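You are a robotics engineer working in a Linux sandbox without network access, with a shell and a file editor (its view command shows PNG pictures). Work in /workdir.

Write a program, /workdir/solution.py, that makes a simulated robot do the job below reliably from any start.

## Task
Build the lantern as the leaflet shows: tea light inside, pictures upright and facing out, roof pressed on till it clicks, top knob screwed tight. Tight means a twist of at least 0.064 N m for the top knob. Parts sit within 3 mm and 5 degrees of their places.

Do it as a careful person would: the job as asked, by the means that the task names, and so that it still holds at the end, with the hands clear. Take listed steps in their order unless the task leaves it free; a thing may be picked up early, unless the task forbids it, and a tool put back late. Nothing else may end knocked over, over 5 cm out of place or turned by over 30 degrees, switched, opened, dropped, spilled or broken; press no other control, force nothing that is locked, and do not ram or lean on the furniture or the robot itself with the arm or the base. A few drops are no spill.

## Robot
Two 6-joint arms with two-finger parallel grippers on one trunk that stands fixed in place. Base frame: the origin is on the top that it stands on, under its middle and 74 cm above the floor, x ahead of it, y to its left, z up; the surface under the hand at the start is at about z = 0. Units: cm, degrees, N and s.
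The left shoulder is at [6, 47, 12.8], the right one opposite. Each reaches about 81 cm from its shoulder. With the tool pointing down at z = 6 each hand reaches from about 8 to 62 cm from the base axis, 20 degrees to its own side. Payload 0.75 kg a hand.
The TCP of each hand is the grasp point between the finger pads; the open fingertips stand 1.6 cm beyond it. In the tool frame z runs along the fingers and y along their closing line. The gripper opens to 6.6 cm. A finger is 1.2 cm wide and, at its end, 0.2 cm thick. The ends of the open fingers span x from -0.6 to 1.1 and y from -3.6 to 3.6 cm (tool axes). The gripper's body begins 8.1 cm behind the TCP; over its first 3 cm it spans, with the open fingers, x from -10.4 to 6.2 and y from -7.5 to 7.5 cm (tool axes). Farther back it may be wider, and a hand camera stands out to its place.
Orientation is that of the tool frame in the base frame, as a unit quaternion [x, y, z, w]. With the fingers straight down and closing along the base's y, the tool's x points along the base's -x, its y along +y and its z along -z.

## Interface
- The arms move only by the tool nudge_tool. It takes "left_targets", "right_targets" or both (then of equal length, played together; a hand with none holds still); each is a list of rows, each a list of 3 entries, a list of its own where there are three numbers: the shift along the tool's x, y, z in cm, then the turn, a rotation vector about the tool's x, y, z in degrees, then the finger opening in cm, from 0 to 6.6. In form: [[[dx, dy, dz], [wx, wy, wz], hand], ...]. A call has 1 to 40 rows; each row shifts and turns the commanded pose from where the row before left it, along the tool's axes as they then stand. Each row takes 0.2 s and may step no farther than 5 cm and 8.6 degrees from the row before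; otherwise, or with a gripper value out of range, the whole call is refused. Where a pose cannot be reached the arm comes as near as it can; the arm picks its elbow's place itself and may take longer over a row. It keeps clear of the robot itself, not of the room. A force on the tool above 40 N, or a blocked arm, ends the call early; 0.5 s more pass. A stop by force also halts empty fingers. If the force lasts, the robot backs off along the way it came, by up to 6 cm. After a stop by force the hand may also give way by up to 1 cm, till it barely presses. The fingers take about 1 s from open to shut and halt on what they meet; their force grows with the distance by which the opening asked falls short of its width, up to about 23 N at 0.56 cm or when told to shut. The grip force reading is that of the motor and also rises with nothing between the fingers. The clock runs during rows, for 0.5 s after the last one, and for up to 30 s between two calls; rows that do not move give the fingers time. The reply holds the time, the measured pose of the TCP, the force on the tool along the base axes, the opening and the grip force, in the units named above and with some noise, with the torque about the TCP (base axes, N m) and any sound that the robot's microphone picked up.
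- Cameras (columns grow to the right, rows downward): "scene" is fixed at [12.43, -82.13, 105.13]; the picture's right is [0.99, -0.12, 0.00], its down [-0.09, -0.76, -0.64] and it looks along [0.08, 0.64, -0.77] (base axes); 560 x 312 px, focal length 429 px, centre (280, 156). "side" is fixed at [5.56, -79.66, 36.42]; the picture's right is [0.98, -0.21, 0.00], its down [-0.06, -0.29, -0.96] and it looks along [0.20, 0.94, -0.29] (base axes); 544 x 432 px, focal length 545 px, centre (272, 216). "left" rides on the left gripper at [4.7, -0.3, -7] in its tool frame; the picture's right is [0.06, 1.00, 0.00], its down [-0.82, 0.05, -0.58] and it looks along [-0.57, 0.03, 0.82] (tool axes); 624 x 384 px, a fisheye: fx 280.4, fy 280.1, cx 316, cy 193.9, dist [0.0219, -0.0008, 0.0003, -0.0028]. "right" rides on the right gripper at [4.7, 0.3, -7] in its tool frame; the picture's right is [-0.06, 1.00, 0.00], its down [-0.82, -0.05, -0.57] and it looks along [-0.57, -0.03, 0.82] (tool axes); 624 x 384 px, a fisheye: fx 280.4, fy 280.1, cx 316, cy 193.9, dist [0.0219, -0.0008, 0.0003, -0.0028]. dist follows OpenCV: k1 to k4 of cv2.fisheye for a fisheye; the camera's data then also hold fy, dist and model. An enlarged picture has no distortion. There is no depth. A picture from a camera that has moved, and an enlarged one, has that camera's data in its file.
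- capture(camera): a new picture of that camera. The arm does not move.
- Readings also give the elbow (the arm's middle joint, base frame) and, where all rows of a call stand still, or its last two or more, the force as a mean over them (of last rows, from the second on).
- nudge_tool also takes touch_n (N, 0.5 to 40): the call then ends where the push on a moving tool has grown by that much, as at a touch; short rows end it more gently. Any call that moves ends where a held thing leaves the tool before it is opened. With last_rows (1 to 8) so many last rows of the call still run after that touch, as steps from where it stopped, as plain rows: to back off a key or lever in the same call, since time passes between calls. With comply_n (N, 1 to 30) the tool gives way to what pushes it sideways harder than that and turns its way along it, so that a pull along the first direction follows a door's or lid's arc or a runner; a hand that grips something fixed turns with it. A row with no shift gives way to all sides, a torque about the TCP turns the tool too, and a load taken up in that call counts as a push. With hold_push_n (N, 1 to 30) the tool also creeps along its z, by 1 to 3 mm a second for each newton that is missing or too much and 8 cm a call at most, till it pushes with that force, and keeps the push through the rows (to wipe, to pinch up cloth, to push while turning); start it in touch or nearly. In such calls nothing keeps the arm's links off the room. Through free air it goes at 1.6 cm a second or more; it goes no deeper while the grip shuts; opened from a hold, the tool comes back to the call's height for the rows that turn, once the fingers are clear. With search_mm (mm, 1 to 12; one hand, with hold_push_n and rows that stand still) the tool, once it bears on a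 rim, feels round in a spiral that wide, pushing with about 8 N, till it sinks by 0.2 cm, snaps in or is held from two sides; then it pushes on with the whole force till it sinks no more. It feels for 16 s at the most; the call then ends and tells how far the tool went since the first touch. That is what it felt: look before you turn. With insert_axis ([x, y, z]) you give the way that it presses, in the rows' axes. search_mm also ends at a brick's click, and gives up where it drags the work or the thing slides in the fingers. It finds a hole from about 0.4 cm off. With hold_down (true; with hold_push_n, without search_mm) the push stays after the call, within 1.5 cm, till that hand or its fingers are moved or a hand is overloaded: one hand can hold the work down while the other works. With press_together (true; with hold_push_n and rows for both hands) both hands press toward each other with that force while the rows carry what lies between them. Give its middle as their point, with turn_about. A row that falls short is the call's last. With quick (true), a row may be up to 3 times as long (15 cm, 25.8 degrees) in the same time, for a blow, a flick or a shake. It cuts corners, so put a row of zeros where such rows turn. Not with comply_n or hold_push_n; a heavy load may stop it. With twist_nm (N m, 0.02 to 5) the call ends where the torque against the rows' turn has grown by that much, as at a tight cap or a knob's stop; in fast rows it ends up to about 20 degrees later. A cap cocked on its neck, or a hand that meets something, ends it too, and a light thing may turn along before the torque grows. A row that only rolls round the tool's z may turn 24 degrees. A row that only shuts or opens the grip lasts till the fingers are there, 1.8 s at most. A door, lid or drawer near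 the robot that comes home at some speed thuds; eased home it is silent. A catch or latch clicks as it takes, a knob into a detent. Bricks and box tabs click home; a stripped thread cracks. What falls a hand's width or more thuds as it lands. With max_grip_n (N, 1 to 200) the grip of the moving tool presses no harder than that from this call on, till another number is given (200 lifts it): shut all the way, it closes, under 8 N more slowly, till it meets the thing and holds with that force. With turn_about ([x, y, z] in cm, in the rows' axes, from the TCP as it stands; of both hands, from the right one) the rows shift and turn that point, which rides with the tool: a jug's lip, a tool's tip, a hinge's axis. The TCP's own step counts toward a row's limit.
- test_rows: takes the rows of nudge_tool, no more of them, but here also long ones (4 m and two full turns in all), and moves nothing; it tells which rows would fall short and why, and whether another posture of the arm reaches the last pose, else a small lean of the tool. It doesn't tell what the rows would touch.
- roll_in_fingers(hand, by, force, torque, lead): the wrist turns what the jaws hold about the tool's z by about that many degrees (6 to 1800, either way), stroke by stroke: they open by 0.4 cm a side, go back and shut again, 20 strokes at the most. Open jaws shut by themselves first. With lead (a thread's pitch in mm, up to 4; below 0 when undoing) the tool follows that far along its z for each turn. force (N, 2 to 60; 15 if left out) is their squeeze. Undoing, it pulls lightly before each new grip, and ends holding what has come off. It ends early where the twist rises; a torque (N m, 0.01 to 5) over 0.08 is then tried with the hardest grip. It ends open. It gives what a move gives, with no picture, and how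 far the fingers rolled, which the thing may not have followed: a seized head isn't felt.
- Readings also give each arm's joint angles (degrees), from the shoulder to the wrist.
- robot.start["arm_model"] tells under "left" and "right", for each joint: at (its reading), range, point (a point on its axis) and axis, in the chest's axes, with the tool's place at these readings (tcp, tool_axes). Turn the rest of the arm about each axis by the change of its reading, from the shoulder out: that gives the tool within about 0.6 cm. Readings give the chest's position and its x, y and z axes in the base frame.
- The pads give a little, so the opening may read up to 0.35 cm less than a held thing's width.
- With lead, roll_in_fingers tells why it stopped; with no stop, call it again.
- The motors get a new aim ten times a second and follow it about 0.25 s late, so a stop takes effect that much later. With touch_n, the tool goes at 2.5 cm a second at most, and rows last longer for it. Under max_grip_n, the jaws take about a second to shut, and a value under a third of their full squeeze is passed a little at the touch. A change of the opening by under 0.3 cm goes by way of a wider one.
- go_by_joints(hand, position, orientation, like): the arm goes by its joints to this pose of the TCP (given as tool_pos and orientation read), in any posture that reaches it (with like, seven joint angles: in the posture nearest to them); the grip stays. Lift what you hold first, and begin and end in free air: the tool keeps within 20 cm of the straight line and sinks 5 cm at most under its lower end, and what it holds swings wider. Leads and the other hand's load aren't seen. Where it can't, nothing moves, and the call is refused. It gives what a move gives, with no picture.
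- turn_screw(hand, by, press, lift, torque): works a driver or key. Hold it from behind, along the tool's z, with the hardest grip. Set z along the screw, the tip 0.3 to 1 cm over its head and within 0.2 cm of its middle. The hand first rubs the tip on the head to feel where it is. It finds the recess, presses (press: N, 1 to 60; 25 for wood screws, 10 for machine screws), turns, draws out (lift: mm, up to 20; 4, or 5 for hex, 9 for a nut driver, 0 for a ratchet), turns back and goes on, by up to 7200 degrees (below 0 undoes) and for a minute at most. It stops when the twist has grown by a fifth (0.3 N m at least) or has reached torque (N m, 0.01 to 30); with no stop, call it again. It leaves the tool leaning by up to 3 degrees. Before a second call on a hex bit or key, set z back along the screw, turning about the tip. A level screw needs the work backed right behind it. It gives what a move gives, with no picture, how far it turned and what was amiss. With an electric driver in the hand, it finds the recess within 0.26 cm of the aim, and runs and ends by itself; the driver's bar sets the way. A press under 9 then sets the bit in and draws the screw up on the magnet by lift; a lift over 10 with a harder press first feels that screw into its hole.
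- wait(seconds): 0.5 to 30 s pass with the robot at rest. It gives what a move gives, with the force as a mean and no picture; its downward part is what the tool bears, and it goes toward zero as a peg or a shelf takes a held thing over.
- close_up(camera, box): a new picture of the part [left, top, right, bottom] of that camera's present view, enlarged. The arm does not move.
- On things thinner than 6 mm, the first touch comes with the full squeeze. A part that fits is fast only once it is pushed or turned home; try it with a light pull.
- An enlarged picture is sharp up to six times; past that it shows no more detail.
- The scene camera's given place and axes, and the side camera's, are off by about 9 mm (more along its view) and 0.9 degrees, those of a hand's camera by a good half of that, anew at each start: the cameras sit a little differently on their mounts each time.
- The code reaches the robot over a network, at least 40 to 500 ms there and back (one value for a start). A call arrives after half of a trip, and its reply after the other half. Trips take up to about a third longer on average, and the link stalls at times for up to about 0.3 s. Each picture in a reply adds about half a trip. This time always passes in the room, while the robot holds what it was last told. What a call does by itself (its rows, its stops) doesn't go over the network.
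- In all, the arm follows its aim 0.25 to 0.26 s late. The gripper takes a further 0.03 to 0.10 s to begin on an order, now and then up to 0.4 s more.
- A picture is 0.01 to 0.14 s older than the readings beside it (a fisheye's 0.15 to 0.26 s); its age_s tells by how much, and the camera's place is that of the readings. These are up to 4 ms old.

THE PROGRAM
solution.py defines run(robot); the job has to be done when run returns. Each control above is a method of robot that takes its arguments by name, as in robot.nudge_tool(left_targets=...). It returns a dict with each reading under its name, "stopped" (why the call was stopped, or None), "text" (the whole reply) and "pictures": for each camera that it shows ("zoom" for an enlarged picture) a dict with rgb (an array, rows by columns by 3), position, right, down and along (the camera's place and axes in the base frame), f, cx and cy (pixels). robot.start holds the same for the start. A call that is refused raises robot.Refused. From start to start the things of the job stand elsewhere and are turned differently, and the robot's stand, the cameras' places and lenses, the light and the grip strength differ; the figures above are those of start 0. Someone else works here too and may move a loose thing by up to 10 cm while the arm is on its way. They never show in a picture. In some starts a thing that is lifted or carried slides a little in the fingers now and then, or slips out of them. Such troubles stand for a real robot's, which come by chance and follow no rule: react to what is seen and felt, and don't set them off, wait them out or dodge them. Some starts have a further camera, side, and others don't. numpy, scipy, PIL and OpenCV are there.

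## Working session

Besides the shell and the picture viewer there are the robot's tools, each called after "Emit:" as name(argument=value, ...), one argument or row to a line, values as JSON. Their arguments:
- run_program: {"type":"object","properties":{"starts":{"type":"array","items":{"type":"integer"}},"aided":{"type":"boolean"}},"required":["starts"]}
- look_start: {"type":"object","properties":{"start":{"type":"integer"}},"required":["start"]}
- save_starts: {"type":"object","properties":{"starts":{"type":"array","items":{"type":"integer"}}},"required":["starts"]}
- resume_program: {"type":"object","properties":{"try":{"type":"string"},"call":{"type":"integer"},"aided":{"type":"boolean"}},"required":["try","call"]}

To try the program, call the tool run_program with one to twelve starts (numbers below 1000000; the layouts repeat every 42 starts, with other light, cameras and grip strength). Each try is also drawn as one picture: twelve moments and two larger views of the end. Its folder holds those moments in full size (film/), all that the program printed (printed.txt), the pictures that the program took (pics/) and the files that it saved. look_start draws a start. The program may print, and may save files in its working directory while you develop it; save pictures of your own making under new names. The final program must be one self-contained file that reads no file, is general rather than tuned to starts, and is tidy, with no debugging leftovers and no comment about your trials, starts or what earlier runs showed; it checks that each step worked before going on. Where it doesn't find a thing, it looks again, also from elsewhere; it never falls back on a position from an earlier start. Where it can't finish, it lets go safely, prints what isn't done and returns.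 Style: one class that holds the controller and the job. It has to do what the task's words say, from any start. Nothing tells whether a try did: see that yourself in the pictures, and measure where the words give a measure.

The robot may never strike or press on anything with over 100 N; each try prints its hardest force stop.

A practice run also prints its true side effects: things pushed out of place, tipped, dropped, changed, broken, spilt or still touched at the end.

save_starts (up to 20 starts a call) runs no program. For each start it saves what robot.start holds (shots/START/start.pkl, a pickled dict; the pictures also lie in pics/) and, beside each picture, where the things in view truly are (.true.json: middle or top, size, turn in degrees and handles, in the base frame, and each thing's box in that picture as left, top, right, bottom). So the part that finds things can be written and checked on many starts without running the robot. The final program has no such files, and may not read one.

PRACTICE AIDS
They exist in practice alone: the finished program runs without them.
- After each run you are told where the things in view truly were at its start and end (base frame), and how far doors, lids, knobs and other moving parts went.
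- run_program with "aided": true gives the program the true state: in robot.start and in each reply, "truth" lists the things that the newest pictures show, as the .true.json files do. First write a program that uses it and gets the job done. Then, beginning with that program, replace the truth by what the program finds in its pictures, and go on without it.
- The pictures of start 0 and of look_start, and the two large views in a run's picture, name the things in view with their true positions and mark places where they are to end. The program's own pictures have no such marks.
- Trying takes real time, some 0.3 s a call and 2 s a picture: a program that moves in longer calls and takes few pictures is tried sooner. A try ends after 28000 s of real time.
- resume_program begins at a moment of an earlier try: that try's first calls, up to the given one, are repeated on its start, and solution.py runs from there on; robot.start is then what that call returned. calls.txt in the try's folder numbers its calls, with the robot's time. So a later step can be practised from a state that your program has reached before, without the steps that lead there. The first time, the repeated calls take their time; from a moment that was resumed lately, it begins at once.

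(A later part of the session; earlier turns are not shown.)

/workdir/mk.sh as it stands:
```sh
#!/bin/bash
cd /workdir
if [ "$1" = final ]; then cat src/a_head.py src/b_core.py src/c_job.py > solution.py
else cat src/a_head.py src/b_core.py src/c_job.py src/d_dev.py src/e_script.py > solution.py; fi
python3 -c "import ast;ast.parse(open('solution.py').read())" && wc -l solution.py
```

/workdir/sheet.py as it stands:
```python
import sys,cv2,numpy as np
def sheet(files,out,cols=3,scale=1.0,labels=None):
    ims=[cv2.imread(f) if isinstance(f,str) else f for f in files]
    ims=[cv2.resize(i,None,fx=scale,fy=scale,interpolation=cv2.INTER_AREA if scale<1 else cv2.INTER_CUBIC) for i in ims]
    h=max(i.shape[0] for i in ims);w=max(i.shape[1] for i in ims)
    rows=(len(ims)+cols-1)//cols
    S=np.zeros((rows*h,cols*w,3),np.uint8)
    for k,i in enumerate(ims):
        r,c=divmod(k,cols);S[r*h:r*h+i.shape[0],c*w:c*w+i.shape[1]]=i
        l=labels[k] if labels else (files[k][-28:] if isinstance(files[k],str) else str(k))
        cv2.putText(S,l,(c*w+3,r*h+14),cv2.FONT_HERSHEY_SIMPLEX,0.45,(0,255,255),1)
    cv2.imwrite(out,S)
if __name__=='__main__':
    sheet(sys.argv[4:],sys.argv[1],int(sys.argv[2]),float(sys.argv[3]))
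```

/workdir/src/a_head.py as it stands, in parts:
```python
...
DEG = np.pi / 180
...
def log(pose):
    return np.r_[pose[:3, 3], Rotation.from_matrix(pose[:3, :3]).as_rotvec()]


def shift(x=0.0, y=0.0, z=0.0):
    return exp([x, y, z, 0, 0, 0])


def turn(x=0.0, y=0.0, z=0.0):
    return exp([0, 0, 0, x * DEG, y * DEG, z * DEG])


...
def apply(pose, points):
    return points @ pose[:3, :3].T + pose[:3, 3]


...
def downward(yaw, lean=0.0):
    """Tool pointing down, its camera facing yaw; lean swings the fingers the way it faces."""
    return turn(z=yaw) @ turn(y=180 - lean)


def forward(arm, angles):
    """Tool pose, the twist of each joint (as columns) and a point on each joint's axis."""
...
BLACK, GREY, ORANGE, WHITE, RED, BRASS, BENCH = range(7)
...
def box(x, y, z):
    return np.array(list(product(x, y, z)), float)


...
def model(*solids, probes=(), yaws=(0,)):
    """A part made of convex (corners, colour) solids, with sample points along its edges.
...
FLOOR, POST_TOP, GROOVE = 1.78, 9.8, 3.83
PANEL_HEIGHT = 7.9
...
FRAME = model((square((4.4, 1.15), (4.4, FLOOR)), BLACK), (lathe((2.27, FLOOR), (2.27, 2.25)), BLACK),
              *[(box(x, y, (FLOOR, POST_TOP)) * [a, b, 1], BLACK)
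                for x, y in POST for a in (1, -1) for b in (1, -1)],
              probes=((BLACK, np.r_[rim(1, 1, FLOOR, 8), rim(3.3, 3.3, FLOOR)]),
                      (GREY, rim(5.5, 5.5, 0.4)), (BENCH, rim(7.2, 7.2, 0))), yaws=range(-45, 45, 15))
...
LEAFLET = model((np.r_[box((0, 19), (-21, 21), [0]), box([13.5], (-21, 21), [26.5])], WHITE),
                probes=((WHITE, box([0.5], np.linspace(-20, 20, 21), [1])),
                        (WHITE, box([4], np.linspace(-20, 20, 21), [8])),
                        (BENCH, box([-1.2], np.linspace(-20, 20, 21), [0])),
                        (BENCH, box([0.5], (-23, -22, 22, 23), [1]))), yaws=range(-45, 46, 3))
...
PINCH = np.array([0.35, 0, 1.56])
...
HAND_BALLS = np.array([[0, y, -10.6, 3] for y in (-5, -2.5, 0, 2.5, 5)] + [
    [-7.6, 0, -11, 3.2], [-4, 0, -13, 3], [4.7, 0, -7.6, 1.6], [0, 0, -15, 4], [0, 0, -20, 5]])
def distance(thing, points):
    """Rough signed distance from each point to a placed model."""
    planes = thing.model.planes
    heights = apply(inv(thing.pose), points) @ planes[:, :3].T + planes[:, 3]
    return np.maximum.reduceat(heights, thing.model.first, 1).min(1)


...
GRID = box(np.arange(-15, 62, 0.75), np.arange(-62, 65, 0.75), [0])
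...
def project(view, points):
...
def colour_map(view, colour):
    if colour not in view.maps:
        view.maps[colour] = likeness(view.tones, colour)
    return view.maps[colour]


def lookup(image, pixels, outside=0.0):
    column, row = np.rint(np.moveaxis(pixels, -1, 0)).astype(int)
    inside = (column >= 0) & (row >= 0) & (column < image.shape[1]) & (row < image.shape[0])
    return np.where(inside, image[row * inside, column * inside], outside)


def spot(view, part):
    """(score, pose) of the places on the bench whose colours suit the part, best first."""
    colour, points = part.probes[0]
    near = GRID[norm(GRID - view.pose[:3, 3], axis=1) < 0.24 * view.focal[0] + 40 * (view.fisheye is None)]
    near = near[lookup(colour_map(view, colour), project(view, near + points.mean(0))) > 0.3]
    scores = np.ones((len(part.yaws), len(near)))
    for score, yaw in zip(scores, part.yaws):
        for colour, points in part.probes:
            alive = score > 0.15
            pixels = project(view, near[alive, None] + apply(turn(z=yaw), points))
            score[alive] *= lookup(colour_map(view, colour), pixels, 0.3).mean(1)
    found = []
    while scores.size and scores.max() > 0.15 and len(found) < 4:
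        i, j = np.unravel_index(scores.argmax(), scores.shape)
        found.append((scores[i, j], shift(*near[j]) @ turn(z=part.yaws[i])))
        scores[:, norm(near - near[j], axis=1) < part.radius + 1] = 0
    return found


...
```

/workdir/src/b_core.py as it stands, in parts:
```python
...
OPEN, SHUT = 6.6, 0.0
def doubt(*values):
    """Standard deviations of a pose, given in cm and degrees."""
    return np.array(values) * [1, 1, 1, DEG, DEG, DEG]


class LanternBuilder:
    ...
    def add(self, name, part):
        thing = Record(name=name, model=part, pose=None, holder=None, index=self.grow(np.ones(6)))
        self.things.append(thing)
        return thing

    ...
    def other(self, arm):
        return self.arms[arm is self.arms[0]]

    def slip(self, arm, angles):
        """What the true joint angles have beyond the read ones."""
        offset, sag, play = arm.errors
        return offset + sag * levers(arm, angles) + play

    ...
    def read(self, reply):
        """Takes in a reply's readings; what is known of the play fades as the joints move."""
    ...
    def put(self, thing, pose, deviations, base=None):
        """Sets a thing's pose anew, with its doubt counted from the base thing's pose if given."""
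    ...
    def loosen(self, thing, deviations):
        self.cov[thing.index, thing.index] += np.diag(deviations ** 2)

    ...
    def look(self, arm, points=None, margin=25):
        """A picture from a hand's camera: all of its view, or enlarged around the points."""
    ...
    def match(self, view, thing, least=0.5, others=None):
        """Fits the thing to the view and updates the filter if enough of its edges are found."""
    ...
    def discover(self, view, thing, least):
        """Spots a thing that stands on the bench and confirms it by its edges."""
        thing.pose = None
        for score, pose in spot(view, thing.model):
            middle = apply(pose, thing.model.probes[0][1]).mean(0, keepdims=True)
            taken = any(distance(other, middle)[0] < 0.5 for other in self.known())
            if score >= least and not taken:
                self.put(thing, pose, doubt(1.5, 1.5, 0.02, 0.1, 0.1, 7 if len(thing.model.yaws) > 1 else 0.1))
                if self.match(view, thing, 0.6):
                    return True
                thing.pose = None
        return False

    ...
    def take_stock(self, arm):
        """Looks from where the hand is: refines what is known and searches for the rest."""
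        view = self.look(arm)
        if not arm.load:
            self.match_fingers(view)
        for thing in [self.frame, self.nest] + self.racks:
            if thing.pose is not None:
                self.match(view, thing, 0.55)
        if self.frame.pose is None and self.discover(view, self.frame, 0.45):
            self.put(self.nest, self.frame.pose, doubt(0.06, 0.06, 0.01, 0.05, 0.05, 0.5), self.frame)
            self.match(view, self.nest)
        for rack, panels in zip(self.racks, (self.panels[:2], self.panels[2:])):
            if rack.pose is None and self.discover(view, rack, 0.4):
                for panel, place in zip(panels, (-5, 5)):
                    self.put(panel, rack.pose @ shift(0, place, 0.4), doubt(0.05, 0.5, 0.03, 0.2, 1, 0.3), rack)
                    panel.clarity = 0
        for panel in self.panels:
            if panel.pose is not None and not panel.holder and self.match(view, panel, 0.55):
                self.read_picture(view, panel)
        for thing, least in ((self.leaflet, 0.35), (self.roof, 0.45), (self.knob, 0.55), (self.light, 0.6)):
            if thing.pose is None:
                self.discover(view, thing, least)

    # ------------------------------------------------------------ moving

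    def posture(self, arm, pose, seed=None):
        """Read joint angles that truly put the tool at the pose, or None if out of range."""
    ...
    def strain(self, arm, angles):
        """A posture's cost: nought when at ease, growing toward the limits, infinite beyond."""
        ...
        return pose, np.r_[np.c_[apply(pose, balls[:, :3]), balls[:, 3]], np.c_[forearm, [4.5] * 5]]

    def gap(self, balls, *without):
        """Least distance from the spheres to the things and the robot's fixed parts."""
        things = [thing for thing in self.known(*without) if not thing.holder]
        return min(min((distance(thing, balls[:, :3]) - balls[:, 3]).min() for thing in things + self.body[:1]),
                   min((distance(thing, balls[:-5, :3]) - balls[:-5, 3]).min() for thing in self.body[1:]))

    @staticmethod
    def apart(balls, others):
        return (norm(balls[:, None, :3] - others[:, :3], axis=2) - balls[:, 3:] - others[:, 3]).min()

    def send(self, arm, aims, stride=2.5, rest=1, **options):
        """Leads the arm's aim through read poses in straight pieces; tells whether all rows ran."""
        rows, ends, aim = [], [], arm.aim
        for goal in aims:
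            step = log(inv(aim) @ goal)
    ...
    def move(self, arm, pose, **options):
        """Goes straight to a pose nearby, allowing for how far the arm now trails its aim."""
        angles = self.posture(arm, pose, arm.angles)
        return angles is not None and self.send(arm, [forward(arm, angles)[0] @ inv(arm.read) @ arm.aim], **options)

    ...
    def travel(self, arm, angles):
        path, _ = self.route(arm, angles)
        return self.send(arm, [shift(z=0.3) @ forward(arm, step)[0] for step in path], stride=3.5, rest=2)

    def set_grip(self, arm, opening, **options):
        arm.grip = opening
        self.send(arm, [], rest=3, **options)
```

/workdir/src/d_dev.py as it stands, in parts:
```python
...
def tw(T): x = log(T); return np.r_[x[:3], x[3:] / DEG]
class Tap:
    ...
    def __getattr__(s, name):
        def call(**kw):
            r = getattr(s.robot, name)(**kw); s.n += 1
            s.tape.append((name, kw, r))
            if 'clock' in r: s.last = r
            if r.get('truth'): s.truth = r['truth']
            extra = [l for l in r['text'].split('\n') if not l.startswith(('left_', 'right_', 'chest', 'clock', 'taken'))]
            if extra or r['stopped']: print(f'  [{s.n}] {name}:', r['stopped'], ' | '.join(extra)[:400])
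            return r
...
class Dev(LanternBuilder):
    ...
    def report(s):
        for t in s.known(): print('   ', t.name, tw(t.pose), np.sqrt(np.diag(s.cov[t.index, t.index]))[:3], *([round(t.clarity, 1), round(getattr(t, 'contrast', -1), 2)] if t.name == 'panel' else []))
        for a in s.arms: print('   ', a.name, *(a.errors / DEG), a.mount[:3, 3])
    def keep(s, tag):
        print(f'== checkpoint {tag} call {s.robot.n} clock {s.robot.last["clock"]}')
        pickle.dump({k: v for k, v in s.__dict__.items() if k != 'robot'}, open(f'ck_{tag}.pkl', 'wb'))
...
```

Emit:
run_program(
  starts=[0],
)

```text
start 0: the program ran to its end; ended at 60 s after 20 calls; force stops 0; side effects: none; picture: runs/010_start0/film.png
truly, at the start (base frame, cm): electric tea light middle [20.2, 13.3, 2.0], turned -21.0 degrees; picture panel middle [29.5, 25.0, 4.4], turned -90.0 degrees; picture panel middle [29.5, 15.0, 4.4], turned -90.0 degrees; picture panel middle [29.5, -15.0, 4.4], turned -90.0 degrees; picture panel middle [29.5, -25.0, 4.4], turned -90.0 degrees; lantern roof middle [19.6, 35.7, 2.8], turned -87.0 degrees; top knob middle [21.4, -32.0, 1.7], turned -175.0 degrees; lantern frame middle [24.5, 0.0, 5.1], turned -90.0 degrees; leaflet middle [56.3, -7.1, 13.3], turned -93.0 degrees
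truly, at the end (base frame, cm): electric tea light middle [20.2, 13.3, 2.0], turned -21.0 degrees; picture panel middle [29.5, 25.0, 4.4], turned -90.0 degrees; picture panel middle [29.5, 15.0, 4.4], turned -90.0 degrees; picture panel middle [29.5, -15.0, 4.4], turned -90.0 degrees; picture panel middle [29.5, -25.0, 4.4], turned -90.0 degrees; lantern roof middle [19.6, 35.7, 2.8], turned -87.0 degrees; top knob middle [21.4, -32.0, 1.7], turned -175.0 degrees; lantern frame middle [24.5, 0.0, 5.1], turned -90.0 degrees; leaflet middle [56.3, -7.1, 13.3], turned -93.0 degrees; stock carton middle [61.5, -54.0, 5.5], turned -85.0 degrees; filament spool middle [61.5, 54.0, 3.3], turned 36.0 degrees
   0.    0.    0.01  0.04  0.01]
   m[18] r f280 frame     ok sup 0.98 n 96 chi 1 [-0.14  0.14 -0.09  0.06  0.37 -0.05]
   m[18] r f280 nest      ok sup 0.89 n 41 chi 2 [-0.01 -0.12  0.01 -0.09  0.07 -0.15]
   m[18] r f280 rack      ok sup 0.81 n 75 chi 2 [ 0.06 -0.08  0.14 -0.05 -0.27  0.17]
   m[18] r f280 panel     NO sup 0.43 n 35 chi 0 [-0.01  0.03  0.   -0.08 -0.09  0.05]
   m[18] r f280 panel     NO sup 0.54 n 37 chi 0 [ 0.01  0.01  0.   -0.04  0.06 -0.02]
  [19] nudge_tool: None right joints allow a turn about the tool's z of: [200.0, -140.0]
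   m[20] r f280 fingers   ok sup 0.98 n 48 chi 0 [ 0.    0.    0.   -0.02  0.03  0.  ]
   m[20] r f280 frame     ok sup 0.70 n 184 chi 1 [-0.09 -0.05 -0.1   0.04 -0.13  0.07]
   m[20] r f280 nest      ok sup 0.85 n 42 chi 1 [-0.05 -0.05 -0.02  0.    0.08 -0.02]
   m[20] r f280 rack      ok sup 0.58 n 23 chi 3 [-0.05 -0.    0.07 -0.01 -0.28 -0.6 ]
   m[20] r f280 rack      ok sup 0.83 n 164 chi 1 [-0.06 -0.13  0.06  0.05 -0.04 -0.22]
   m[20] r f280 panel     ok sup 0.95 n 34 chi 0 [-0.03  0.    0.01 -0.15 -0.05 -0.11]
   m[20] r f280 panel     ok sup 0.87 n 62 chi 1 [ 0.01  0.02 -0.03 -0.14 -0.1   0.13]
   m[20] r f280 panel     ok sup 0.88 n 59 chi 0 [ 0.03  0.   -0.01 -0.04 -0.06  0.09]
    nest [23.99 -0.18 -0.01 -0.09  0.05  0.69] [0.21 0.16 0.02]
    frame [23.94 -0.23 -0.01 -0.09  0.05  0.72] [0.21 0.16 0.02]
    rack [28.73 19.81  0.02 -0.06 -0.    0.64] [0.22 0.17 0.02]
    rack [ 29.19 -20.09  -0.     0.03  -0.01   0.61] [0.23 0.17 0.02]
    panel [  28.77   14.82    0.43   -0.72   -0.25 -179.38] [0.21 0.18 0.03] 5.0 0.7
    panel [  28.65   24.84    0.43   -0.89   -0.22 -179.41] [0.23 0.18 0.03] 4.5 0.58
    panel [  29.24  -25.08    0.4    -0.42   -0.02 -179.36] [0.24 0.17 0.04] 4.5 0.55
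    panel [  29.13  -15.11    0.4    -0.45    0.18 -179.36] [0.22 0.18 0.03] 4.9 0.61
    tea light [19.64 12.99 -0.   -0.01 -0.01 -0.  ] [0.21 0.16 0.02]
    roof [18.76 35.33 -0.    0.   -0.02  3.42] [0.25 0.17 0.02]
    top knob [ 21.11 -33.01  -0.    -0.     0.    -0.  ] [0.29 0.32 0.02]
    leaflet [47.43  6.47 -0.   -0.01  0.   -1.98] [0.27 0.3  0.02]
    left [ 0.59 -0.86 -0.75 -1.65  1.67 -1.87] [ 0.    0.91  0.42 -0.56  0.23 -0.  ] [ 0.05  0.14  0.31 -0.06  0.2  -0.02] [ 4.45 -0.27 -6.4 ]
    right [ 1.32  1.01 -0.08 -3.1   0.41  3.01] [ 0.   -0.7   0.01  0.17  0.13  0.  ] [ 0.05  0.07 -0.09  0.03 -0.12  0.02] [ 4.05  0.33 -7.02]
== checkpoint survey call 20 clock 59.8
calls 20 pictures 10 cpu 4 clock 59.8
```

```bash
cd /workdir && head -60 runs/010_start0/printed.txt | cut -c1-150; python3 sheet.py tmp/a.png 3 0.85 runs/010_start0/ov/*.jpg
```

```text
  [1] nudge_tool: None left joints allow a turn about the tool's z of: [230.0, -110.0]
   m[2] l f280 fingers   ok sup 0.64 n 48 chi 3 [ 0.28  0.01 -0.66  0.06  0.04 -0.14]
   m[2] l f280 frame     ok sup 0.76 n 196 chi 1 [-0.35  0.64  0.11 -1.26  1.13  2.87]
   m[2] l f280 nest      ok sup 0.97 n 108 chi 5 [ 0.24 -0.02 -0.08  0.43  0.35  0.69]
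   m[2] l f280 rack      ok sup 0.72 n 99 chi 1 [ 0.8  -0.15 -0.06 -0.12  0.01  2.84]
   m[2] l f280 panel     ok sup 0.94 n 47 chi 1 [ 0.05  0.08 -0.08 -0.31 -0.31 -0.12]
   m[2] l f280 leaflet   ok sup 0.68 n 36 chi 6 [-1.75 -2.5  -0.04 -0.15  0.09 11.63]
   m[2] l f280 roof      ok sup 0.94 n 261 chi 2 [-0.4  -0.11 -0.11 -0.11 -0.45  5.62]
   m[2] l f280 tea light ok sup 0.85 n 160 chi 0 [-0.25 -0.48 -0.03 -0.04 -0.18  0.1 ]
  [3] nudge_tool: None left joints allow a turn about the tool's z of: [130.0, -210.0]
   m[4] l f280 fingers   ok sup 0.98 n 48 chi 0 [ 0.   -0.   -0.01  0.03  0.08 -0.  ]
   m[4] l f280 frame     ok sup 0.84 n 526 chi 5 [ 0.62 -0.8   0.22 -0.98 -0.17  0.13]
   m[4] l f280 nest      ok sup 0.84 n 97 chi 2 [-0.1   0.05  0.02 -0.15  0.07 -0.25]
   m[4] l f280 rack      ok sup 0.81 n 81 chi 3 [-0.01  0.15  0.06  0.1   0.09 -0.06]
   m[4] l f280 panel     ok sup 0.91 n 40 chi 4 [ 0.01 -0.13 -0.01  0.35 -0.11 -0.1 ]
   m[4] l f280 top knob  ok sup 0.60 n 229 chi 0 [ 0.17 -0.41 -0.05  0.02  0.06  0.08]
  [5] nudge_tool: None left joints allow a turn about the tool's z of: [230.0, -110.0]
   m[6] l f280 fingers   ok sup 0.90 n 48 chi 0 [ 0.   -0.    0.    0.03  0.04  0.  ]
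   m[6] l f280 frame     ok sup 0.97 n 23 chi 0 [ 0.02  0.2  -0.44  0.43  0.25  0.18]
   m[6] l f280 nest      ok sup 0.89 n 39 chi 6 [ 0.15 -0.19  0.17 -0.15 -0.14 -0.28]
   m[6] l f280 rack      ok sup 0.85 n 86 chi 2 [ 0.11 -0.07  0.06  0.08 -0.17 -0.01]
   m[6] l f280 panel     ok sup 0.92 n 31 chi 3 [-0.    0.07  0.09 -0.05 -0.37 -0.04]
   m[6] l f280 panel     ok sup 0.95 n 48 chi 2 [-0.05  0.04  0.12 -0.23  0.43 -0.02]
  [7] nudge_tool: None left joints allow a turn about the tool's z of: [70.0, -270.0]
   m[8] l f280 fingers   ok sup 0.81 n 48 chi 0 [ 0.   -0.    0.   -0.    0.07  0.01]
   m[8] l f280 frame     ok sup 0.81 n 49 chi 2 [ 0.22 -0.52  0.38 -0.7  -0.07  0.08]
   m[8] l f280 nest      ok sup 0.98 n 35 chi 2 [-0.08  0.06  0.01  0.03  0.07 -0.03]
   m[8] l f280 rack      ok sup 0.67 n 98 chi 5 [ 0.08  0.22  0.27  0.07 -0.41 -0.06]
   m[8] l f280 panel     NO sup 0.37 n 35 chi 0 [-0.01 -0.01 -0.02  0.14  0.01 -0.04]
   m[8] l f280 panel     NO sup 0.52 n 39 chi 1 [ 0.04 -0.01 -0.07 -0.04 -0.45 -0.12]
  [9] nudge_tool: None left joints allow a turn about the tool's z of: [140.0, -200.0]
   m[10] l f280 fingers   ok sup 0.95 n 48 chi 0 [ 0.    0.    0.    0.04  0.04 -0.  ]
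   m[10] l f280 frame     ok sup 0.64 n 201 chi 2 [ 0.45 -0.25  0.33 -0.31 -0.51  0.14]
   m[10] l f280 nest      ok sup 0.87 n 42 chi 10 [ 0.08 -0.28  0.16 -0.05 -0.41 -0.16]
   m[10] l f280 rack      ok sup 0.83 n 166 chi 3 [ 0.02  0.16  0.16 -0.19  0.06 -0.18]
   m[10] l f280 panel     ok sup 0.74 n 59 chi 2 [ 0.07  0.02  0.04  0.07 -0.36  0.04]
   m[10] l f280 panel     ok sup 0.63 n 62 chi 1 [ 0.04 -0.02  0.    0.07 -0.31  0.  ]
  [11] nudge_tool: None right joints allow a turn about the tool's z of: [110.0, -230.0]
   m[12] r f280 fingers   ok sup 0.74 n 48 chi 3 [ 0.76 -0.08  0.05  0.03 -0.13  0.15]
   m[12] r f280 frame     ok sup 0.91 n 200 chi 1 [-1.72  0.74  0.42  1.06  1.96  1.96]
   m[12] r f280 nest      ok sup 0.98 n 89 chi 16 [ 0.17  0.26 -0.25 -0.21  0.72 -0.41]
   m[12] r f280 rack      ok sup 0.72 n 102 chi 1 [ 0.84 -0.34 -0.06  0.09  0.08  1.32]
   m[12] r f280 panel     ok sup 0.93 n 23 chi 0 [-0.01 -0.    0.   -0.05  0.09 -0.11]
   m[12] r f280 panel     ok sup 0.94 n 47 chi 1 [ 0.06 -0.07 -0.08  0.38  0.08  0.23]
  [13] nudge_tool: None right joints allow a turn about the tool's z of: [210.0, -130.0]
   m[14] r f280 fingers   ok sup 0.98 n 48 chi 0 [ 0.    0.   -0.    0.01 -0.    0.03]
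   m[14] r f280 frame     ok sup 0.90 n 522 chi 3 [ 0.14 -0.14 -0.02  0.54 -0.13  0.03]
   m[14] r f280 nest      ok sup 0.93 n 115 chi 6 [-0.07 -0.12  0.09  0.43  0.09 -0.06]
   m[14] r f280 rack      ok sup 0.82 n 102 chi 5 [-0.06  0.08  0.21  0.4  -0.06 -0.06]
   m[14] r f280 rack      ok sup 0.75 n 71 chi 2 [-0.01 -0.1   0.01 -0.02  0.01  0.14]
   m[14] r f280 panel     ok sup 0.83 n 52 chi 0 [ 0.01 -0.01  0.04 -0.08  0.1  -0.09]
   m[14] r f280 panel     ok sup 0.91 n 59 chi 1 [ 0.05 -0.03  0.08 -0.07  0.19 -0.07]
   m[14] r f280 panel     ok sup 0.77 n 41 chi 1 [ 0.01  0.06 -0.01 -0.21  0.04  0.02]
  [15] nudge_tool: None right joints allow a turn about the tool's z of: [110.0, -230.0]
   m[16] r f280 fingers   ok sup 0.98 n 48 chi 0 [ 0.   -0.   -0.   -0.03  0.03 -0.01]
   m[16] r f280 rack      ok sup 0.85 n 88 chi 1 [-0.32  0.19  0.13  0.21  0.22  0.21]
   m[16] r f280 panel     ok sup 0.92 n 48 chi 1 [-0.09  0.06  0.17  0.06 -0.2   0.02]
   m[16] r f280 panel     ok sup 0.96 n 30 chi 0 [ 0.04 -0.04  0.04 -0.13 -0.02  0.05]
  [17] nudge_tool: None right joints allow a turn about the tool's z of: [280.0, -70.0]
   m[18] r f280 fingers   ok sup 0.87 n 48 chi 0 [-0.    0.    0.    0.01  0.04  0.01]
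```

View /workdir/tmp/a.png

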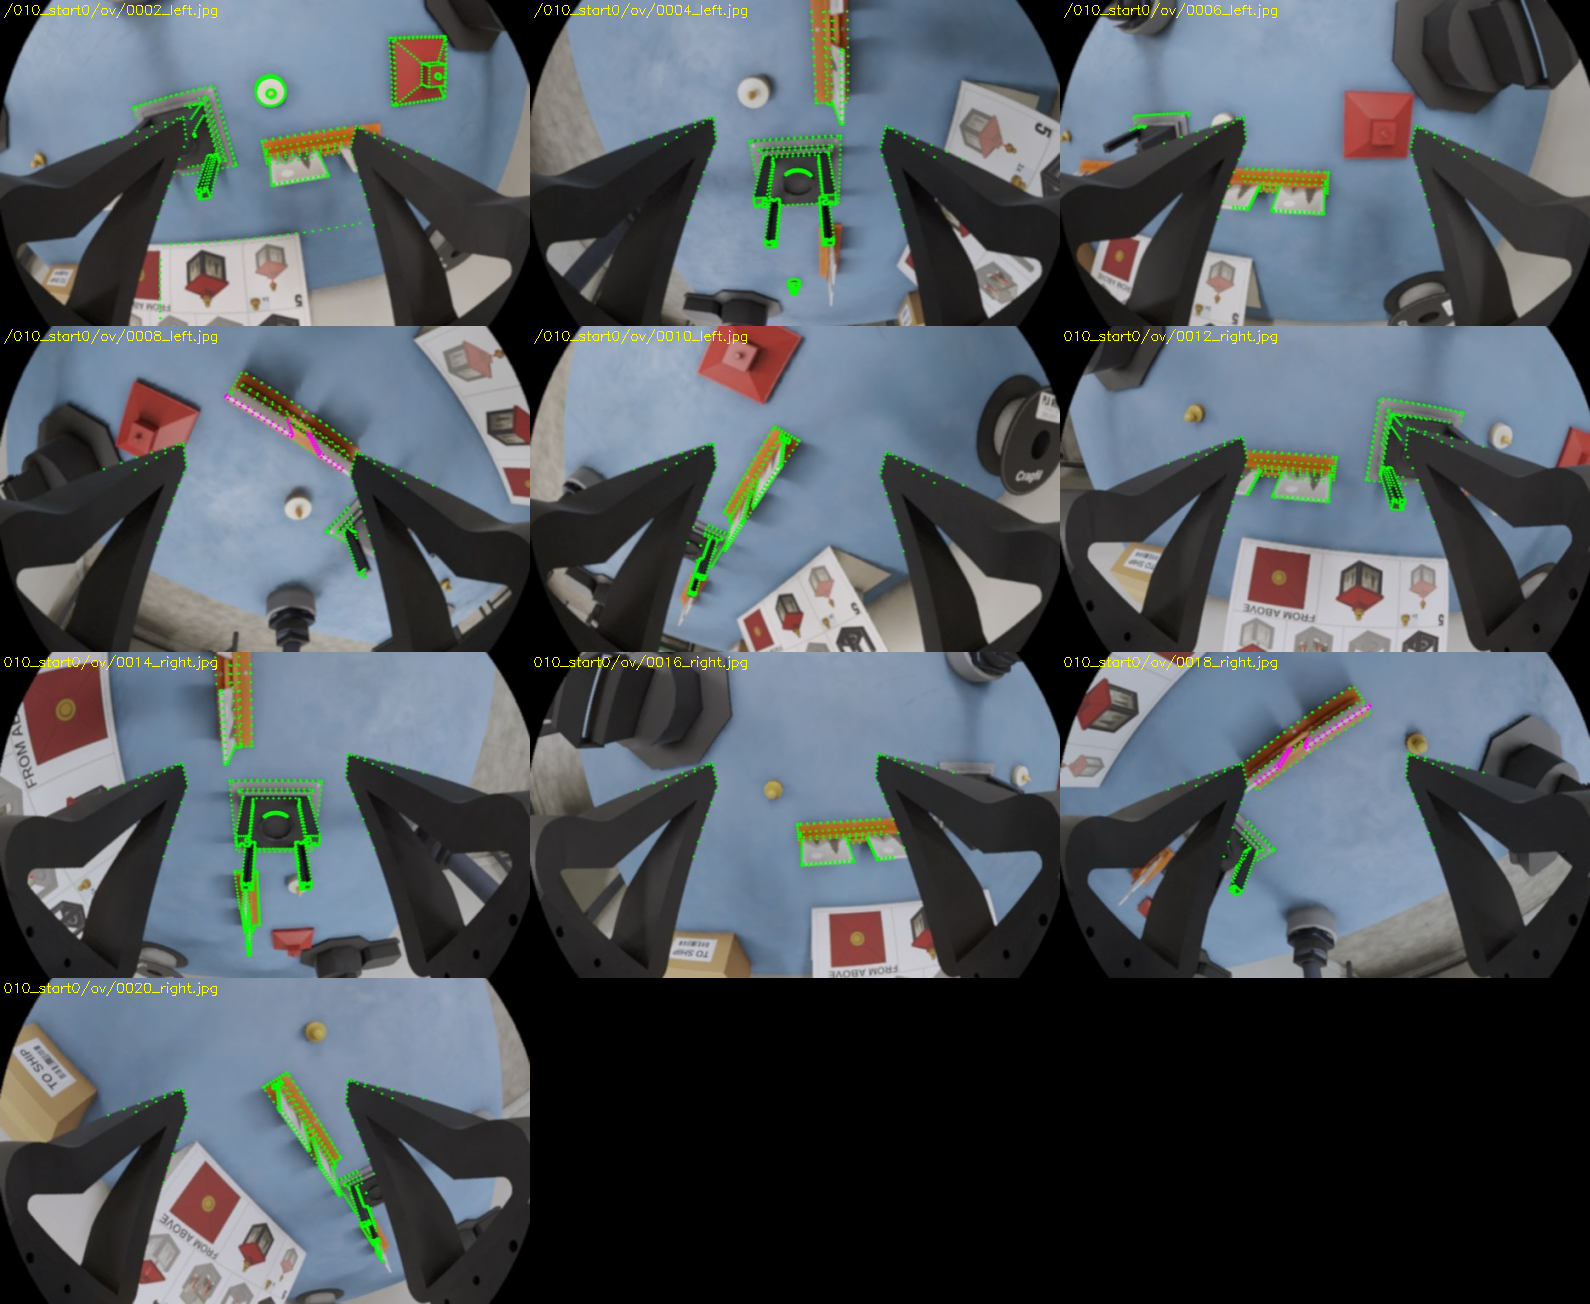

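```bash
cd /workdir && python3 - <<'EOF'
s=open('src/a_head.py').read()
old=s[s.index('def spot(view, part):'):s.index('    found = []\n    while scores.size')]
new='''def spot(views, part):
    """(score, pose) of the places on the bench whose colours suit the part, best first."""
    def seen(colour, points):
        pixels = [project(view, points) for view in views]
        shown, bench = (np.max([lookup(colour_map(view, c), at, outside) for view, at in zip(views, pixels)], 0)
                        for c, outside in ((colour, 0.3), (BENCH, 0.0)))
        return shown if colour == BENCH else shown * (1 - bench)

    colour, points = part.probes[0]
    near = GRID[seen(colour, GRID + points.mean(0)) > 0.35]
    scores = np.ones((len(part.yaws), len(near)))
    for score, yaw in zip(scores, part.yaws):
        for colour, points in part.probes:
            alive = score > 0.3
            score[alive] *= seen(colour, near[alive, None] + apply(turn(z=yaw), points)).mean(1)
'''
s=s.replace(old,new).replace('scores.max() > 0.15 and','scores.max() > 0.3 and')
old=s[s.index('                probes=((WHITE, box([0.5]'):s.index('TRUNK =')]
new='''                probes=((WHITE, box([0.7], np.linspace(-20, 20, 15), [1.4])),
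                        (BENCH, box([-1.5], np.linspace(-20, 20, 15), [0])),
                        (BENCH, box([1], (-25, -23, 23, 25), [0]))), yaws=range(-45, 46, 4))
'''
s=s.replace(old,new)
open('src/a_head.py','w').write(s)
s=open('src/b_core.py').read()
s=s.replace('spot(view, thing.model)','spot([view], thing.model)')
s=s.replace('((self.leaflet, 0.35), (self.roof, 0.45)','((self.roof, 0.45)')
s=s.replace('''                self.discover(view, thing, least)

''','''                self.discover(view, thing, least)
        return view

''')
s=s.replace('''            if score >= least and not taken:''','''            if score >= least and not taken and norm(middle - view.pose[:3, 3]) < 55:''')
open('src/b_core.py','w').write(s)
s=open('src/d_dev.py').read()
s=s.replace("'clock', 'taken'))]","'clock', 'taken')) and 'joints allow' not in l]")
open('src/d_dev.py','w').write(s)
EOF
cat > src/c_job.py <<'EOF'

    # ------------------------------------------------------------ planning

    def effort(self, arm, poses, opening, *touched):
        """Cost of taking the hand through the poses: strained postures and want of clearance."""
        cost, angles = 0.0, None
        for pose in poses:
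            angles = self.posture(arm, pose, angles)
            cost += self.strain(arm, angles)
            if cost == np.inf:
                break
            cost += 5 * max(0, 0.8 - self.gap(self.balls(arm, angles, opening)[1], *touched)) ** 2
        return cost

    def vantage(self, arm, target, poses, facing=None):
        """A posture from which the arm sees the target, clear of the other hand at its poses.

        facing is a direction from which, or from behind which, the view should be slanting.
        """
        worker = self.other(arm)
        busy = [self.balls(worker, self.posture(worker, pose), 3)[1] for pose in poses]
        everywhere = np.concatenate(busy)
        choices = []
        for yaw, far, pitch, lean in product(range(0, 360, 15), (22, 25, 29, 34, 40), (18, 28, 40), (10, 25, 40)):
            sight = (turn(z=yaw) @ turn(y=pitch))[:3, 0]
            slant = 0 if facing is None else abs(turn(z=yaw)[:3, 0] @ facing) - 0.72
            choices.append((far / 6 + abs(pitch - 28) / 25 + abs(55 - lean - pitch) / 40 + 12 * slant ** 2,
                            shift(*(target - far * sight)) @ downward(yaw, lean) @ shift(*-arm.mount[:3, 3])))
        best = np.inf, None
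        for cost, pose in sorted(choices, key=lambda choice: choice[0]):
            if cost > best[0]:
                break
            eye = apply(pose, arm.mount[:3, 3])
            sights = np.c_[np.linspace(eye, target, 8)[:-2], np.linspace(1, 2.5, 6)]
            hand = np.c_[apply(pose, HAND_BALLS[:, :3]), HAND_BALLS[:, 3]]
            if self.apart(hand, everywhere) < 3 or self.apart(sights, busy[0]) < 0 or self.gap(sights[:4]) < 0:
                continue
            angles = self.posture(arm, pose)
            cost += self.strain(arm, angles)
            if cost < best[0]:
                balls = self.balls(arm, angles, OPEN)[1]
                if min(self.gap(balls), self.apart(balls, everywhere)) > 3:
                    best = cost, angles
        return best[1]

    def panel_plan(self):
        """(panel, arm, grip, seat) for the panel to be set next, out of the easiest sharing of all."""
        panels = [panel for panel in self.panels if panel.seat is None]
        seats = [seat for seat in PANEL_SEATS if not any(panel.seat is seat for panel in self.panels)]
        table = {}
        for arm, side, lean in product(self.arms, (-90, 90), (0, 8, 16, 24, 32)):
            grip = shift(0, -np.sign(side) * 1.0, PANEL_HEIGHT - 1.5) @ downward(side, lean) @ shift(*-PINCH)
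            takes = [self.effort(arm, [shift(z=z) @ panel.pose @ grip for z in (4, 0)], 2, *self.panels)
                     for panel in panels]
            gives = [self.effort(arm, [self.frame.pose @ shift(z=9.5) @ seat @ grip], 0.3) for seat in seats]
            for (i, take), (j, give) in product(enumerate(takes), enumerate(gives)):
                cost = 0.4 * take + give + (lean / 20) ** 2 + 1
                if (i, j) not in table or cost < table[i, j][0]:
                    table[i, j] = min(cost, 1e3), arm, grip
        order = min(permutations(range(len(seats))), key=lambda o: sum(table[pair][0] for pair in enumerate(o)))
        i, j = min(enumerate(order), key=lambda pair: table[pair][0])
        return panels[i], *table[i, j][1:], seats[j]

    # ------------------------------------------------------------ handling

    def grasp(self, arm, thing, grip, width):
        """Takes the thing with the tool at grip (in the thing's axes), looking twice on the way."""
        arm.grip = min(width + 2.2, OPEN)
        self.travel(arm, self.posture(arm, shift(z=5) @ thing.pose @ grip))
        for height in (2.5, 0):
            view = self.look(arm, apply(thing.pose, thing.model.corners))
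            for rack in self.racks:
                self.match(view, rack)
            self.loosen(thing, doubt(0.2, 0.2, 0, 0, 0, 1))
            self.match(view, thing)
            self.move(arm, shift(z=height) @ thing.pose @ grip)
            self.move(arm, shift(z=height) @ thing.pose @ grip)
        self.move(arm, thing.pose @ grip)
        self.set_grip(arm, SHUT)
        arm.load, thing.holder = thing, arm
        pose = arm.pose @ shift(y=-apply(inv(arm.pose) @ thing.pose, np.zeros(3))[1]) @ inv(arm.pose) @ thing.pose
        self.put(thing, pose, doubt(0.15, 0.15, 0.15, 2, 2, 2))

    def release(self, arm, opening):
        thing = arm.load
        self.set_grip(arm, opening)
        arm.load = thing.holder = None
        self.put(thing, thing.pose, doubt(0.15, 0.15, 0.2, 1.5, 1.5, 1.5), self.frame)

    def watch(self, arm, mouth):
        """Measures the held thing and the frame from the other hand and from its own."""
        thing, watcher = arm.load, self.other(arm)
        self.loosen(thing, doubt(0.03, 0.03, 0.03, 0.4, 0.4, 0.2))
        self.loosen(self.frame, doubt(0.01, 0.01, 0, 0.02, 0.02, 0.05))
        corners = np.r_[apply(thing.pose, thing.model.corners), apply(self.frame.pose, FRAME.corners)]
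        seen = []
        for view in (self.look(watcher, corners, 10), self.look(arm, mouth)):
            self.match(view, self.frame)
            self.match(view, self.nest)
            seen.append(self.match(view, thing))
        return any(seen)

    def offset(self, thing, seat):
        return log(inv(self.frame.pose @ seat) @ thing.pose)

    def bring(self, arm, seat, height, **options):
        return self.move(arm, self.frame.pose @ seat @ shift(z=height) @ inv(arm.load.in_hand), **options)

    # ------------------------------------------------------------ the job

    def survey(self):
        views = []
        for arm in self.arms:
            side = np.sign(arm.points[1, 1])
            for x, y, z, yaw, lean in ((14, 14, 25, -20, -5), (26, 16, 22, -95, 0), (28, 26, 23, -145, -5), (16, 28, 26, -15, -5)):
                pose = shift(x, side * y, z) @ downward(side * yaw, lean)
                self.travel(arm, self.posture(arm, pose))
                views.append((self.take_stock(arm), arm.angles))
        for view, angles in views:
            view.pose = forward(view.arm, angles + self.slip(view.arm, angles))[0] @ view.arm.mount
        for _, pose in spot([view for view, _ in views], LEAFLET)[:1]:
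            self.put(self.leaflet, pose, doubt(1, 1, 0.02, 0.1, 0.1, 2))

    def build(self):
        self.survey()


PANEL_SEATS = [turn(z=yaw) @ shift(GROOVE, 0, FLOOR) for yaw in (0, 90, 180, 270)]


def run(robot):
    LanternBuilder(robot).build()
EOF
sed -i 's/pose=None, holder=None, index/pose=None, holder=None, seat=None, index/' src/b_core.py
cat > src/e_script.py <<'EOF'
RESUME = None
def truth(s, name):
    for t in s.robot.truth or []:
        if name in t['name'] and np.hypot(t['centre'][0] - s.frame.pose[0, 3], t['centre'][1] - s.frame.pose[1, 3]) < 8: print('      truth', t['name'], t['centre'], t['yaw'], t['tilt'])
def state(s, arm, seat, tag):
    o = s.offset(arm.load, seat); r = s.robot.last
    print(f'{tag} [{s.robot.n}] off', np.r_[o[:3], o[3:] / DEG], 'lag', (arm.aim - arm.read)[:3, 3], 'F', r[arm.name + '_wrist_force'], 'open', arm.opening)
def script(s):
    Dev.quiet = True
    s.survey(); s.report(); s.keep('survey')
    Dev.quiet = False
    panel, arm, grip, seat = s.panel_plan()
    print('plan', arm.name, tw(panel.pose), tw(grip), tw(seat))
    w = s.other(arm); top = s.frame.pose @ seat @ shift(z=8.02)
    poses = [top @ grip, shift(z=2) @ top @ grip, s.frame.pose @ seat @ grip, panel.pose @ grip, shift(z=6) @ panel.pose @ grip]
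    t = time.time(); v = s.vantage(w, top[:3, 3], poses, top[:3, 0]); print('vantage', v / DEG, time.time() - t)
    s.travel(w, v)
    s.grasp(arm, panel, grip, 0.3); state(s, arm, seat, 'grasped'); print('in hand', tw(inv(grip) ), tw(panel.in_hand))
    s.move(arm, shift(z=3.5) @ arm.pose, stride=1)
    s.travel(arm, s.posture(arm, shift(z=2) @ top @ inv(panel.in_hand)))
    def mouth(): return apply(top, box([0], [3.4 * np.sign(apply(inv(top), (arm.pose @ arm.mount)[:3, 3])[1])], [0]))
    s.watch(arm, mouth()); state(s, arm, seat, 'hover'); truth(s, 'panel')
    s.bring(arm, seat, 8.02 + 1.0); state(s, arm, seat, 'b1')
    s.watch(arm, mouth()); state(s, arm, seat, 'w1'); truth(s, 'panel')
    s.keep('hover')
    Dev.quiet = True
    for h in (0.7, 0.6, 0.5, 0.4, 0.3, 0.3, 0.3, 0.3):
        s.bring(arm, seat, 8.02 + h); state(s, arm, seat, 'b')
    s.watch(arm, mouth()); state(s, arm, seat, 'w2'); truth(s, 'panel')
    for h in (0.25, 0.2, 0.2):
        s.bring(arm, seat, 8.02 + h); state(s, arm, seat, 'b')
    s.bring(arm, seat, 8.02 - 0.5, stride=0.2); state(s, arm, seat, 'down')
    s.watch(arm, mouth()); state(s, arm, seat, 'w3'); truth(s, 'panel')
    s.keep('in')
EOF
./mk.sh
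```

```text
1012 solution.py
```

Emit:
run_program(
  starts=[0],
  aided=true,
)

```text
start 0: the program ran to its end; ended at 45 s after 16 calls; force stops 0; side effects: none; picture: runs/011_start0/film.png
truly, at the start (base frame, cm): electric tea light middle [20.2, 13.3, 2.0], turned -21.0 degrees; picture panel middle [29.5, 25.0, 4.4], turned -90.0 degrees; picture panel middle [29.5, 15.0, 4.4], turned -90.0 degrees; picture panel middle [29.5, -15.0, 4.4], turned -90.0 degrees; picture panel middle [29.5, -25.0, 4.4], turned -90.0 degrees; lantern roof middle [19.6, 35.7, 2.8], turned -87.0 degrees; top knob middle [21.4, -32.0, 1.7], turned -175.0 degrees; lantern frame middle [24.5, 0.0, 5.1], turned -90.0 degrees; leaflet middle [56.3, -7.1, 13.3], turned -93.0 degrees
truly, at the end (base frame, cm): electric tea light middle [20.2, 13.3, 2.0], turned -21.0 degrees; picture panel middle [29.5, 25.0, 4.4], turned -90.0 degrees; picture panel middle [29.5, 15.0, 4.4], turned -90.0 degrees; picture panel middle [29.5, -15.0, 4.4], turned -90.0 degrees; picture panel middle [29.5, -25.0, 4.4], turned -90.0 degrees; lantern roof middle [19.6, 35.7, 2.8], turned -87.0 degrees; top knob middle [21.4, -32.0, 1.7], turned -175.0 degrees; lantern frame middle [24.5, 0.0, 5.1], turned -90.0 degrees
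0.23 0.02]
    rack [ 28.44 -20.47   0.     0.03  -0.01   0.43] [0.26 0.23 0.02]
    panel [  28.2    14.58    0.42   -1.01   -0.23 -179.79] [0.24 0.24 0.03] 4.9 0.57
    panel [  28.19   24.56    0.41   -0.3    -0.09 -179.89] [0.26 0.24 0.03] 4.2 0.49
    panel [  28.48  -25.45    0.4    -0.14    0.   -179.57] [0.27 0.24 0.04] 4.2 0.5
    panel [  28.43  -15.48    0.41    0.12    0.26 -179.45] [0.25 0.24 0.04] 3.6 0.42
    tea light [19.07 12.99  0.   -0.01 -0.    0.  ] [0.24 0.23 0.02]
    roof [18.38 35.34  0.    0.   -0.03  2.9 ] [0.28 0.24 0.02]
    top knob [ 20.59 -32.6    0.     0.    -0.     0.  ] [0.31 0.25 0.02]
    leaflet [46.5  -7.25  0.    0.    0.   -5.  ] [1.   1.   0.02]
    left [ 1.49 -0.35 -0.58 -1.6   1.84 -1.25] [ 0.    0.39  0.2  -0.39  0.36  0.  ] [ 0.   -0.07 -0.05  0.28 -0.01  0.08] [ 4.46 -0.25 -6.39]
    right [ 1.98 -0.82  0.44 -2.92  0.65  3.81] [ 0.   -0.04  0.58 -0.56  0.25  0.  ] [ 0.02 -0.   -0.07  0.06 -0.07  0.02] [ 4.05  0.36 -7.02]
== checkpoint survey call 16 clock 44.9
plan left [  28.19   24.56    0.41   -0.3    -0.09 -179.89] [  0.     0.65   7.96 127.28 127.28  -0.  ] [ 0.    3.83  1.78  0.    0.   90.  ]
Traceback (most recent call last):
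  File "solution.py", line 973, in run
    script(s)
    ~~~~~~^^^
  File "solution.py", line 994, in script
    t = time.time(); v = s.vantage(w, top[:3, 3], poses, top[:3, 0]); print('vantage', v / DEG, time.time() - t)
                         ~~~~~~~~~^^^^^^^^^^^^^^^^^^^^^^^^^^^^^^^^^^
  File "solution.py", line 817, in vantage
    if self.apart(hand, everywhere) < 3 or self.apart(sights, busy[0]) < 0 or self.gap(sights[:4]) < 0:
                                                                              ~~~~~~~~^^^^^^^^^^^^
  File "solution.py", line 720, in gap
    min((distance(thing, balls[:-5, :3]) - balls[:-5, 3]).min() for thing in self.body[1:]))
    ~~~^^^^^^^^^^^^^^^^^^^^^^^^^^^^^^^^^^^^^^^^^^^^^^^^^^^^^^^^^^^^^^^^^^^^^^^^^^^^^^^^^^^^
  File "solution.py", line 720, in <genexpr>
    min((distance(thing, balls[:-5, :3]) - balls[:-5, 3]).min() for thing in self.body[1:]))
        ~~~~~~~~~~~~~~~~~~~~~~~~~~~~~~~~~~~~~~~~~~~~~~~~~~~~~^^
ValueError: zero-size array to reduction operation minimum which has no identity

calls 16 pictures 8 cpu 5 clock 44.9
```

```bash
cd /workdir && python3 - <<'EOF'
s=open('src/b_core.py').read()
old=s[s.index('        return min(min((distance'):s.index('    @staticmethod')]
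s=s.replace(old,'''        return min((distance(thing, balls[:, :3]) - balls[:, 3]).min() for thing in things + self.body)

''')
open('src/b_core.py','w').write(s)
s=open('src/e_script.py').read()
s=s.replace("RESUME = None","RESUME = ('/workdir/runs/011_start0/ck_survey.pkl', 16)").replace("    s.survey(); s.report(); s.keep('survey')\n","")
open('src/e_script.py','w').write(s)
EOF
./mk.sh
```

```text
1010 solution.py
```

Emit:
resume_program(
  try="011_start0",
  call=16,
  aided=true,
)

```text
start 0: the program ran to its end; ended at 83 s after 33 calls; force stops 0; side effects: ln panel0 is still touched; picture: runs/012_start0/film.png
truly, at the start (base frame, cm): electric tea light middle [20.2, 13.3, 2.0], turned -21.0 degrees; picture panel middle [29.5, 25.0, 4.4], turned -90.0 degrees; picture panel middle [29.5, 15.0, 4.4], turned -90.0 degrees; picture panel middle [29.5, -15.0, 4.4], turned -90.0 degrees; picture panel middle [29.5, -25.0, 4.4], turned -90.0 degrees; lantern roof middle [19.6, 35.7, 2.8], turned -87.0 degrees; top knob middle [21.4, -32.0, 1.7], turned -175.0 degrees; lantern frame middle [24.5, 0.0, 5.1], turned -90.0 degrees; leaflet middle [56.3, -7.1, 13.3], turned -93.0 degrees
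truly, at the end (base frame, cm): electric tea light middle [20.2, 13.3, 2.0], turned -21.0 degrees; picture panel middle [24.5, 3.8, 13.3], turned -180.0 degrees; picture panel middle [29.5, 15.0, 4.4], turned -90.0 degrees; picture panel middle [29.5, -15.0, 4.4], turned -90.0 degrees; picture panel middle [29.5, -25.0, 4.4], turned -90.0 degrees; lantern roof middle [19.6, 35.7, 2.8], turned -87.0 degrees; top knob middle [21.4, -32.0, 1.7], turned -175.0 degrees; lantern frame middle [24.5, 0.0, 5.1], turned -90.0 degrees; leaflet middle [56.3, -7.1, 13.3], turned -93.0 degrees
    ok sup 0.89 n 108 chi 2 [ 0.01  0.01 -0.01  0.04 -0.19 -0.04]
   m[32] r f477 panel     ok sup 0.58 n 48 chi 1 [-0.01 -0.04  0.02  0.22  0.07  0.03]
   m[33] l f1187 frame     ok sup 0.90 n 118 chi 9 [-0.04 -0.    0.07  0.06  0.4   0.14]
   m[33] l f1187 nest      ok sup 0.53 n 20 chi 2 [-0.   -0.03 -0.01 -0.03  0.01  0.08]
   m[33] l f1187 panel     ok sup 0.97 n 27 chi 2 [ 0.    0.01 -0.01  0.34  0.36 -0.01]
w1 [33] off [-0.43 -0.08  9.52  0.35  0.75 -0.18] lag [ 0.1  -0.01 -0.44] F [0.2, -0.3, 3.4] open 0.19
      truth picture panel [24.6, 3.4, 15.2] 180.0 1
== checkpoint hover call 33 clock 69.8
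b [34] off [-0.03 -0.11  8.39  0.27 -0.06  0.09] lag [-0.06  0.04 -0.12] F [2.0, -4.3, 3.5] open 0.19
b [35] off [-0.01 -0.1   8.37  0.26 -0.17  0.2 ] lag [-0.2   0.07  0.12] F [2.6, -6.1, 2.2] open 0.19
b [36] off [ 0.06 -0.02  8.29  0.15 -0.4  -0.03] lag [-0.24  0.06  0.35] F [4.3, -7.6, 1.0] open 0.19
b [37] off [ 0.12  0.08  8.17  0.03 -0.62 -0.03] lag [-0.17  0.03  0.61] F [5.8, -11.9, 2.6] open 0.19
b [38] off [ 0.06  0.03  8.14 -0.07 -0.39 -0.04] lag [-0.13  0.03  0.79] F [3.9, -10.3, 1.8] open 0.19
b [39] off [-0.08  0.08  8.31 -0.18  0.07 -0.05] lag [-0.03  0.1   0.81] F [2.2, -6.3, -1.1] open 0.19
b [40] off [-0.04 -0.07  8.34 -0.17  0.06 -0.04] lag [-0.08  0.13  0.79] F [1.2, -4.5, -2.0] open 0.19
b [41] off [-0.04 -0.05  8.37 -0.05  0.17 -0.05] lag [-0.12  0.15  0.74] F [2.4, -6.9, -1.2] open 0.19
  [42] close_up: None 1.80 times; it has an f, cx and cy of its own
  [43] close_up: None 4.26 times; it has an f, cx and cy of its own
w2 [43] off [-0.09 -0.05  8.34  0.08  0.29 -0.  ] lag [-0.12  0.15  0.74] F [2.4, -6.9, -1.2] open 0.19
      truth picture panel [24.6, 3.7, 14.0] -180.0 0
b [44] off [0.04 0.11 8.42 0.31 0.07 0.12] lag [-0.05  0.1   0.58] F [0.9, -3.4, -2.0] open 0.19
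b [45] off [ 0.07 -0.12  8.36 -0.14 -0.05  0.01] lag [-0.15  0.03  0.44] F [4.8, -10.5, 2.7] open 0.19
b [46] off [-0.08  0.07  8.23  0.22  0.29  0.1 ] lag [-0.12  0.08  0.42] F [4.2, -10.3, 2.5] open 0.19
down [47] off [-0.04  0.06  7.65  0.14  0.4   0.05] lag [-0.09  0.07  0.28] F [4.5, -8.9, 3.1] open 0.19
  [48] close_up: None 1.89 times; it has an f, cx and cy of its own
  [49] close_up: None 4.26 times; it has an f, cx and cy of its own
w3 [49] off [-0.05  0.02  7.65  0.1   0.41  0.03] lag [-0.09  0.07  0.28] F [4.5, -8.9, 3.1] open 0.19
      truth picture panel [24.5, 3.8, 13.3] -180.0 0
== checkpoint in call 49 clock 82.9
calls 49 pictures 10 cpu 3 clock 82.9
```

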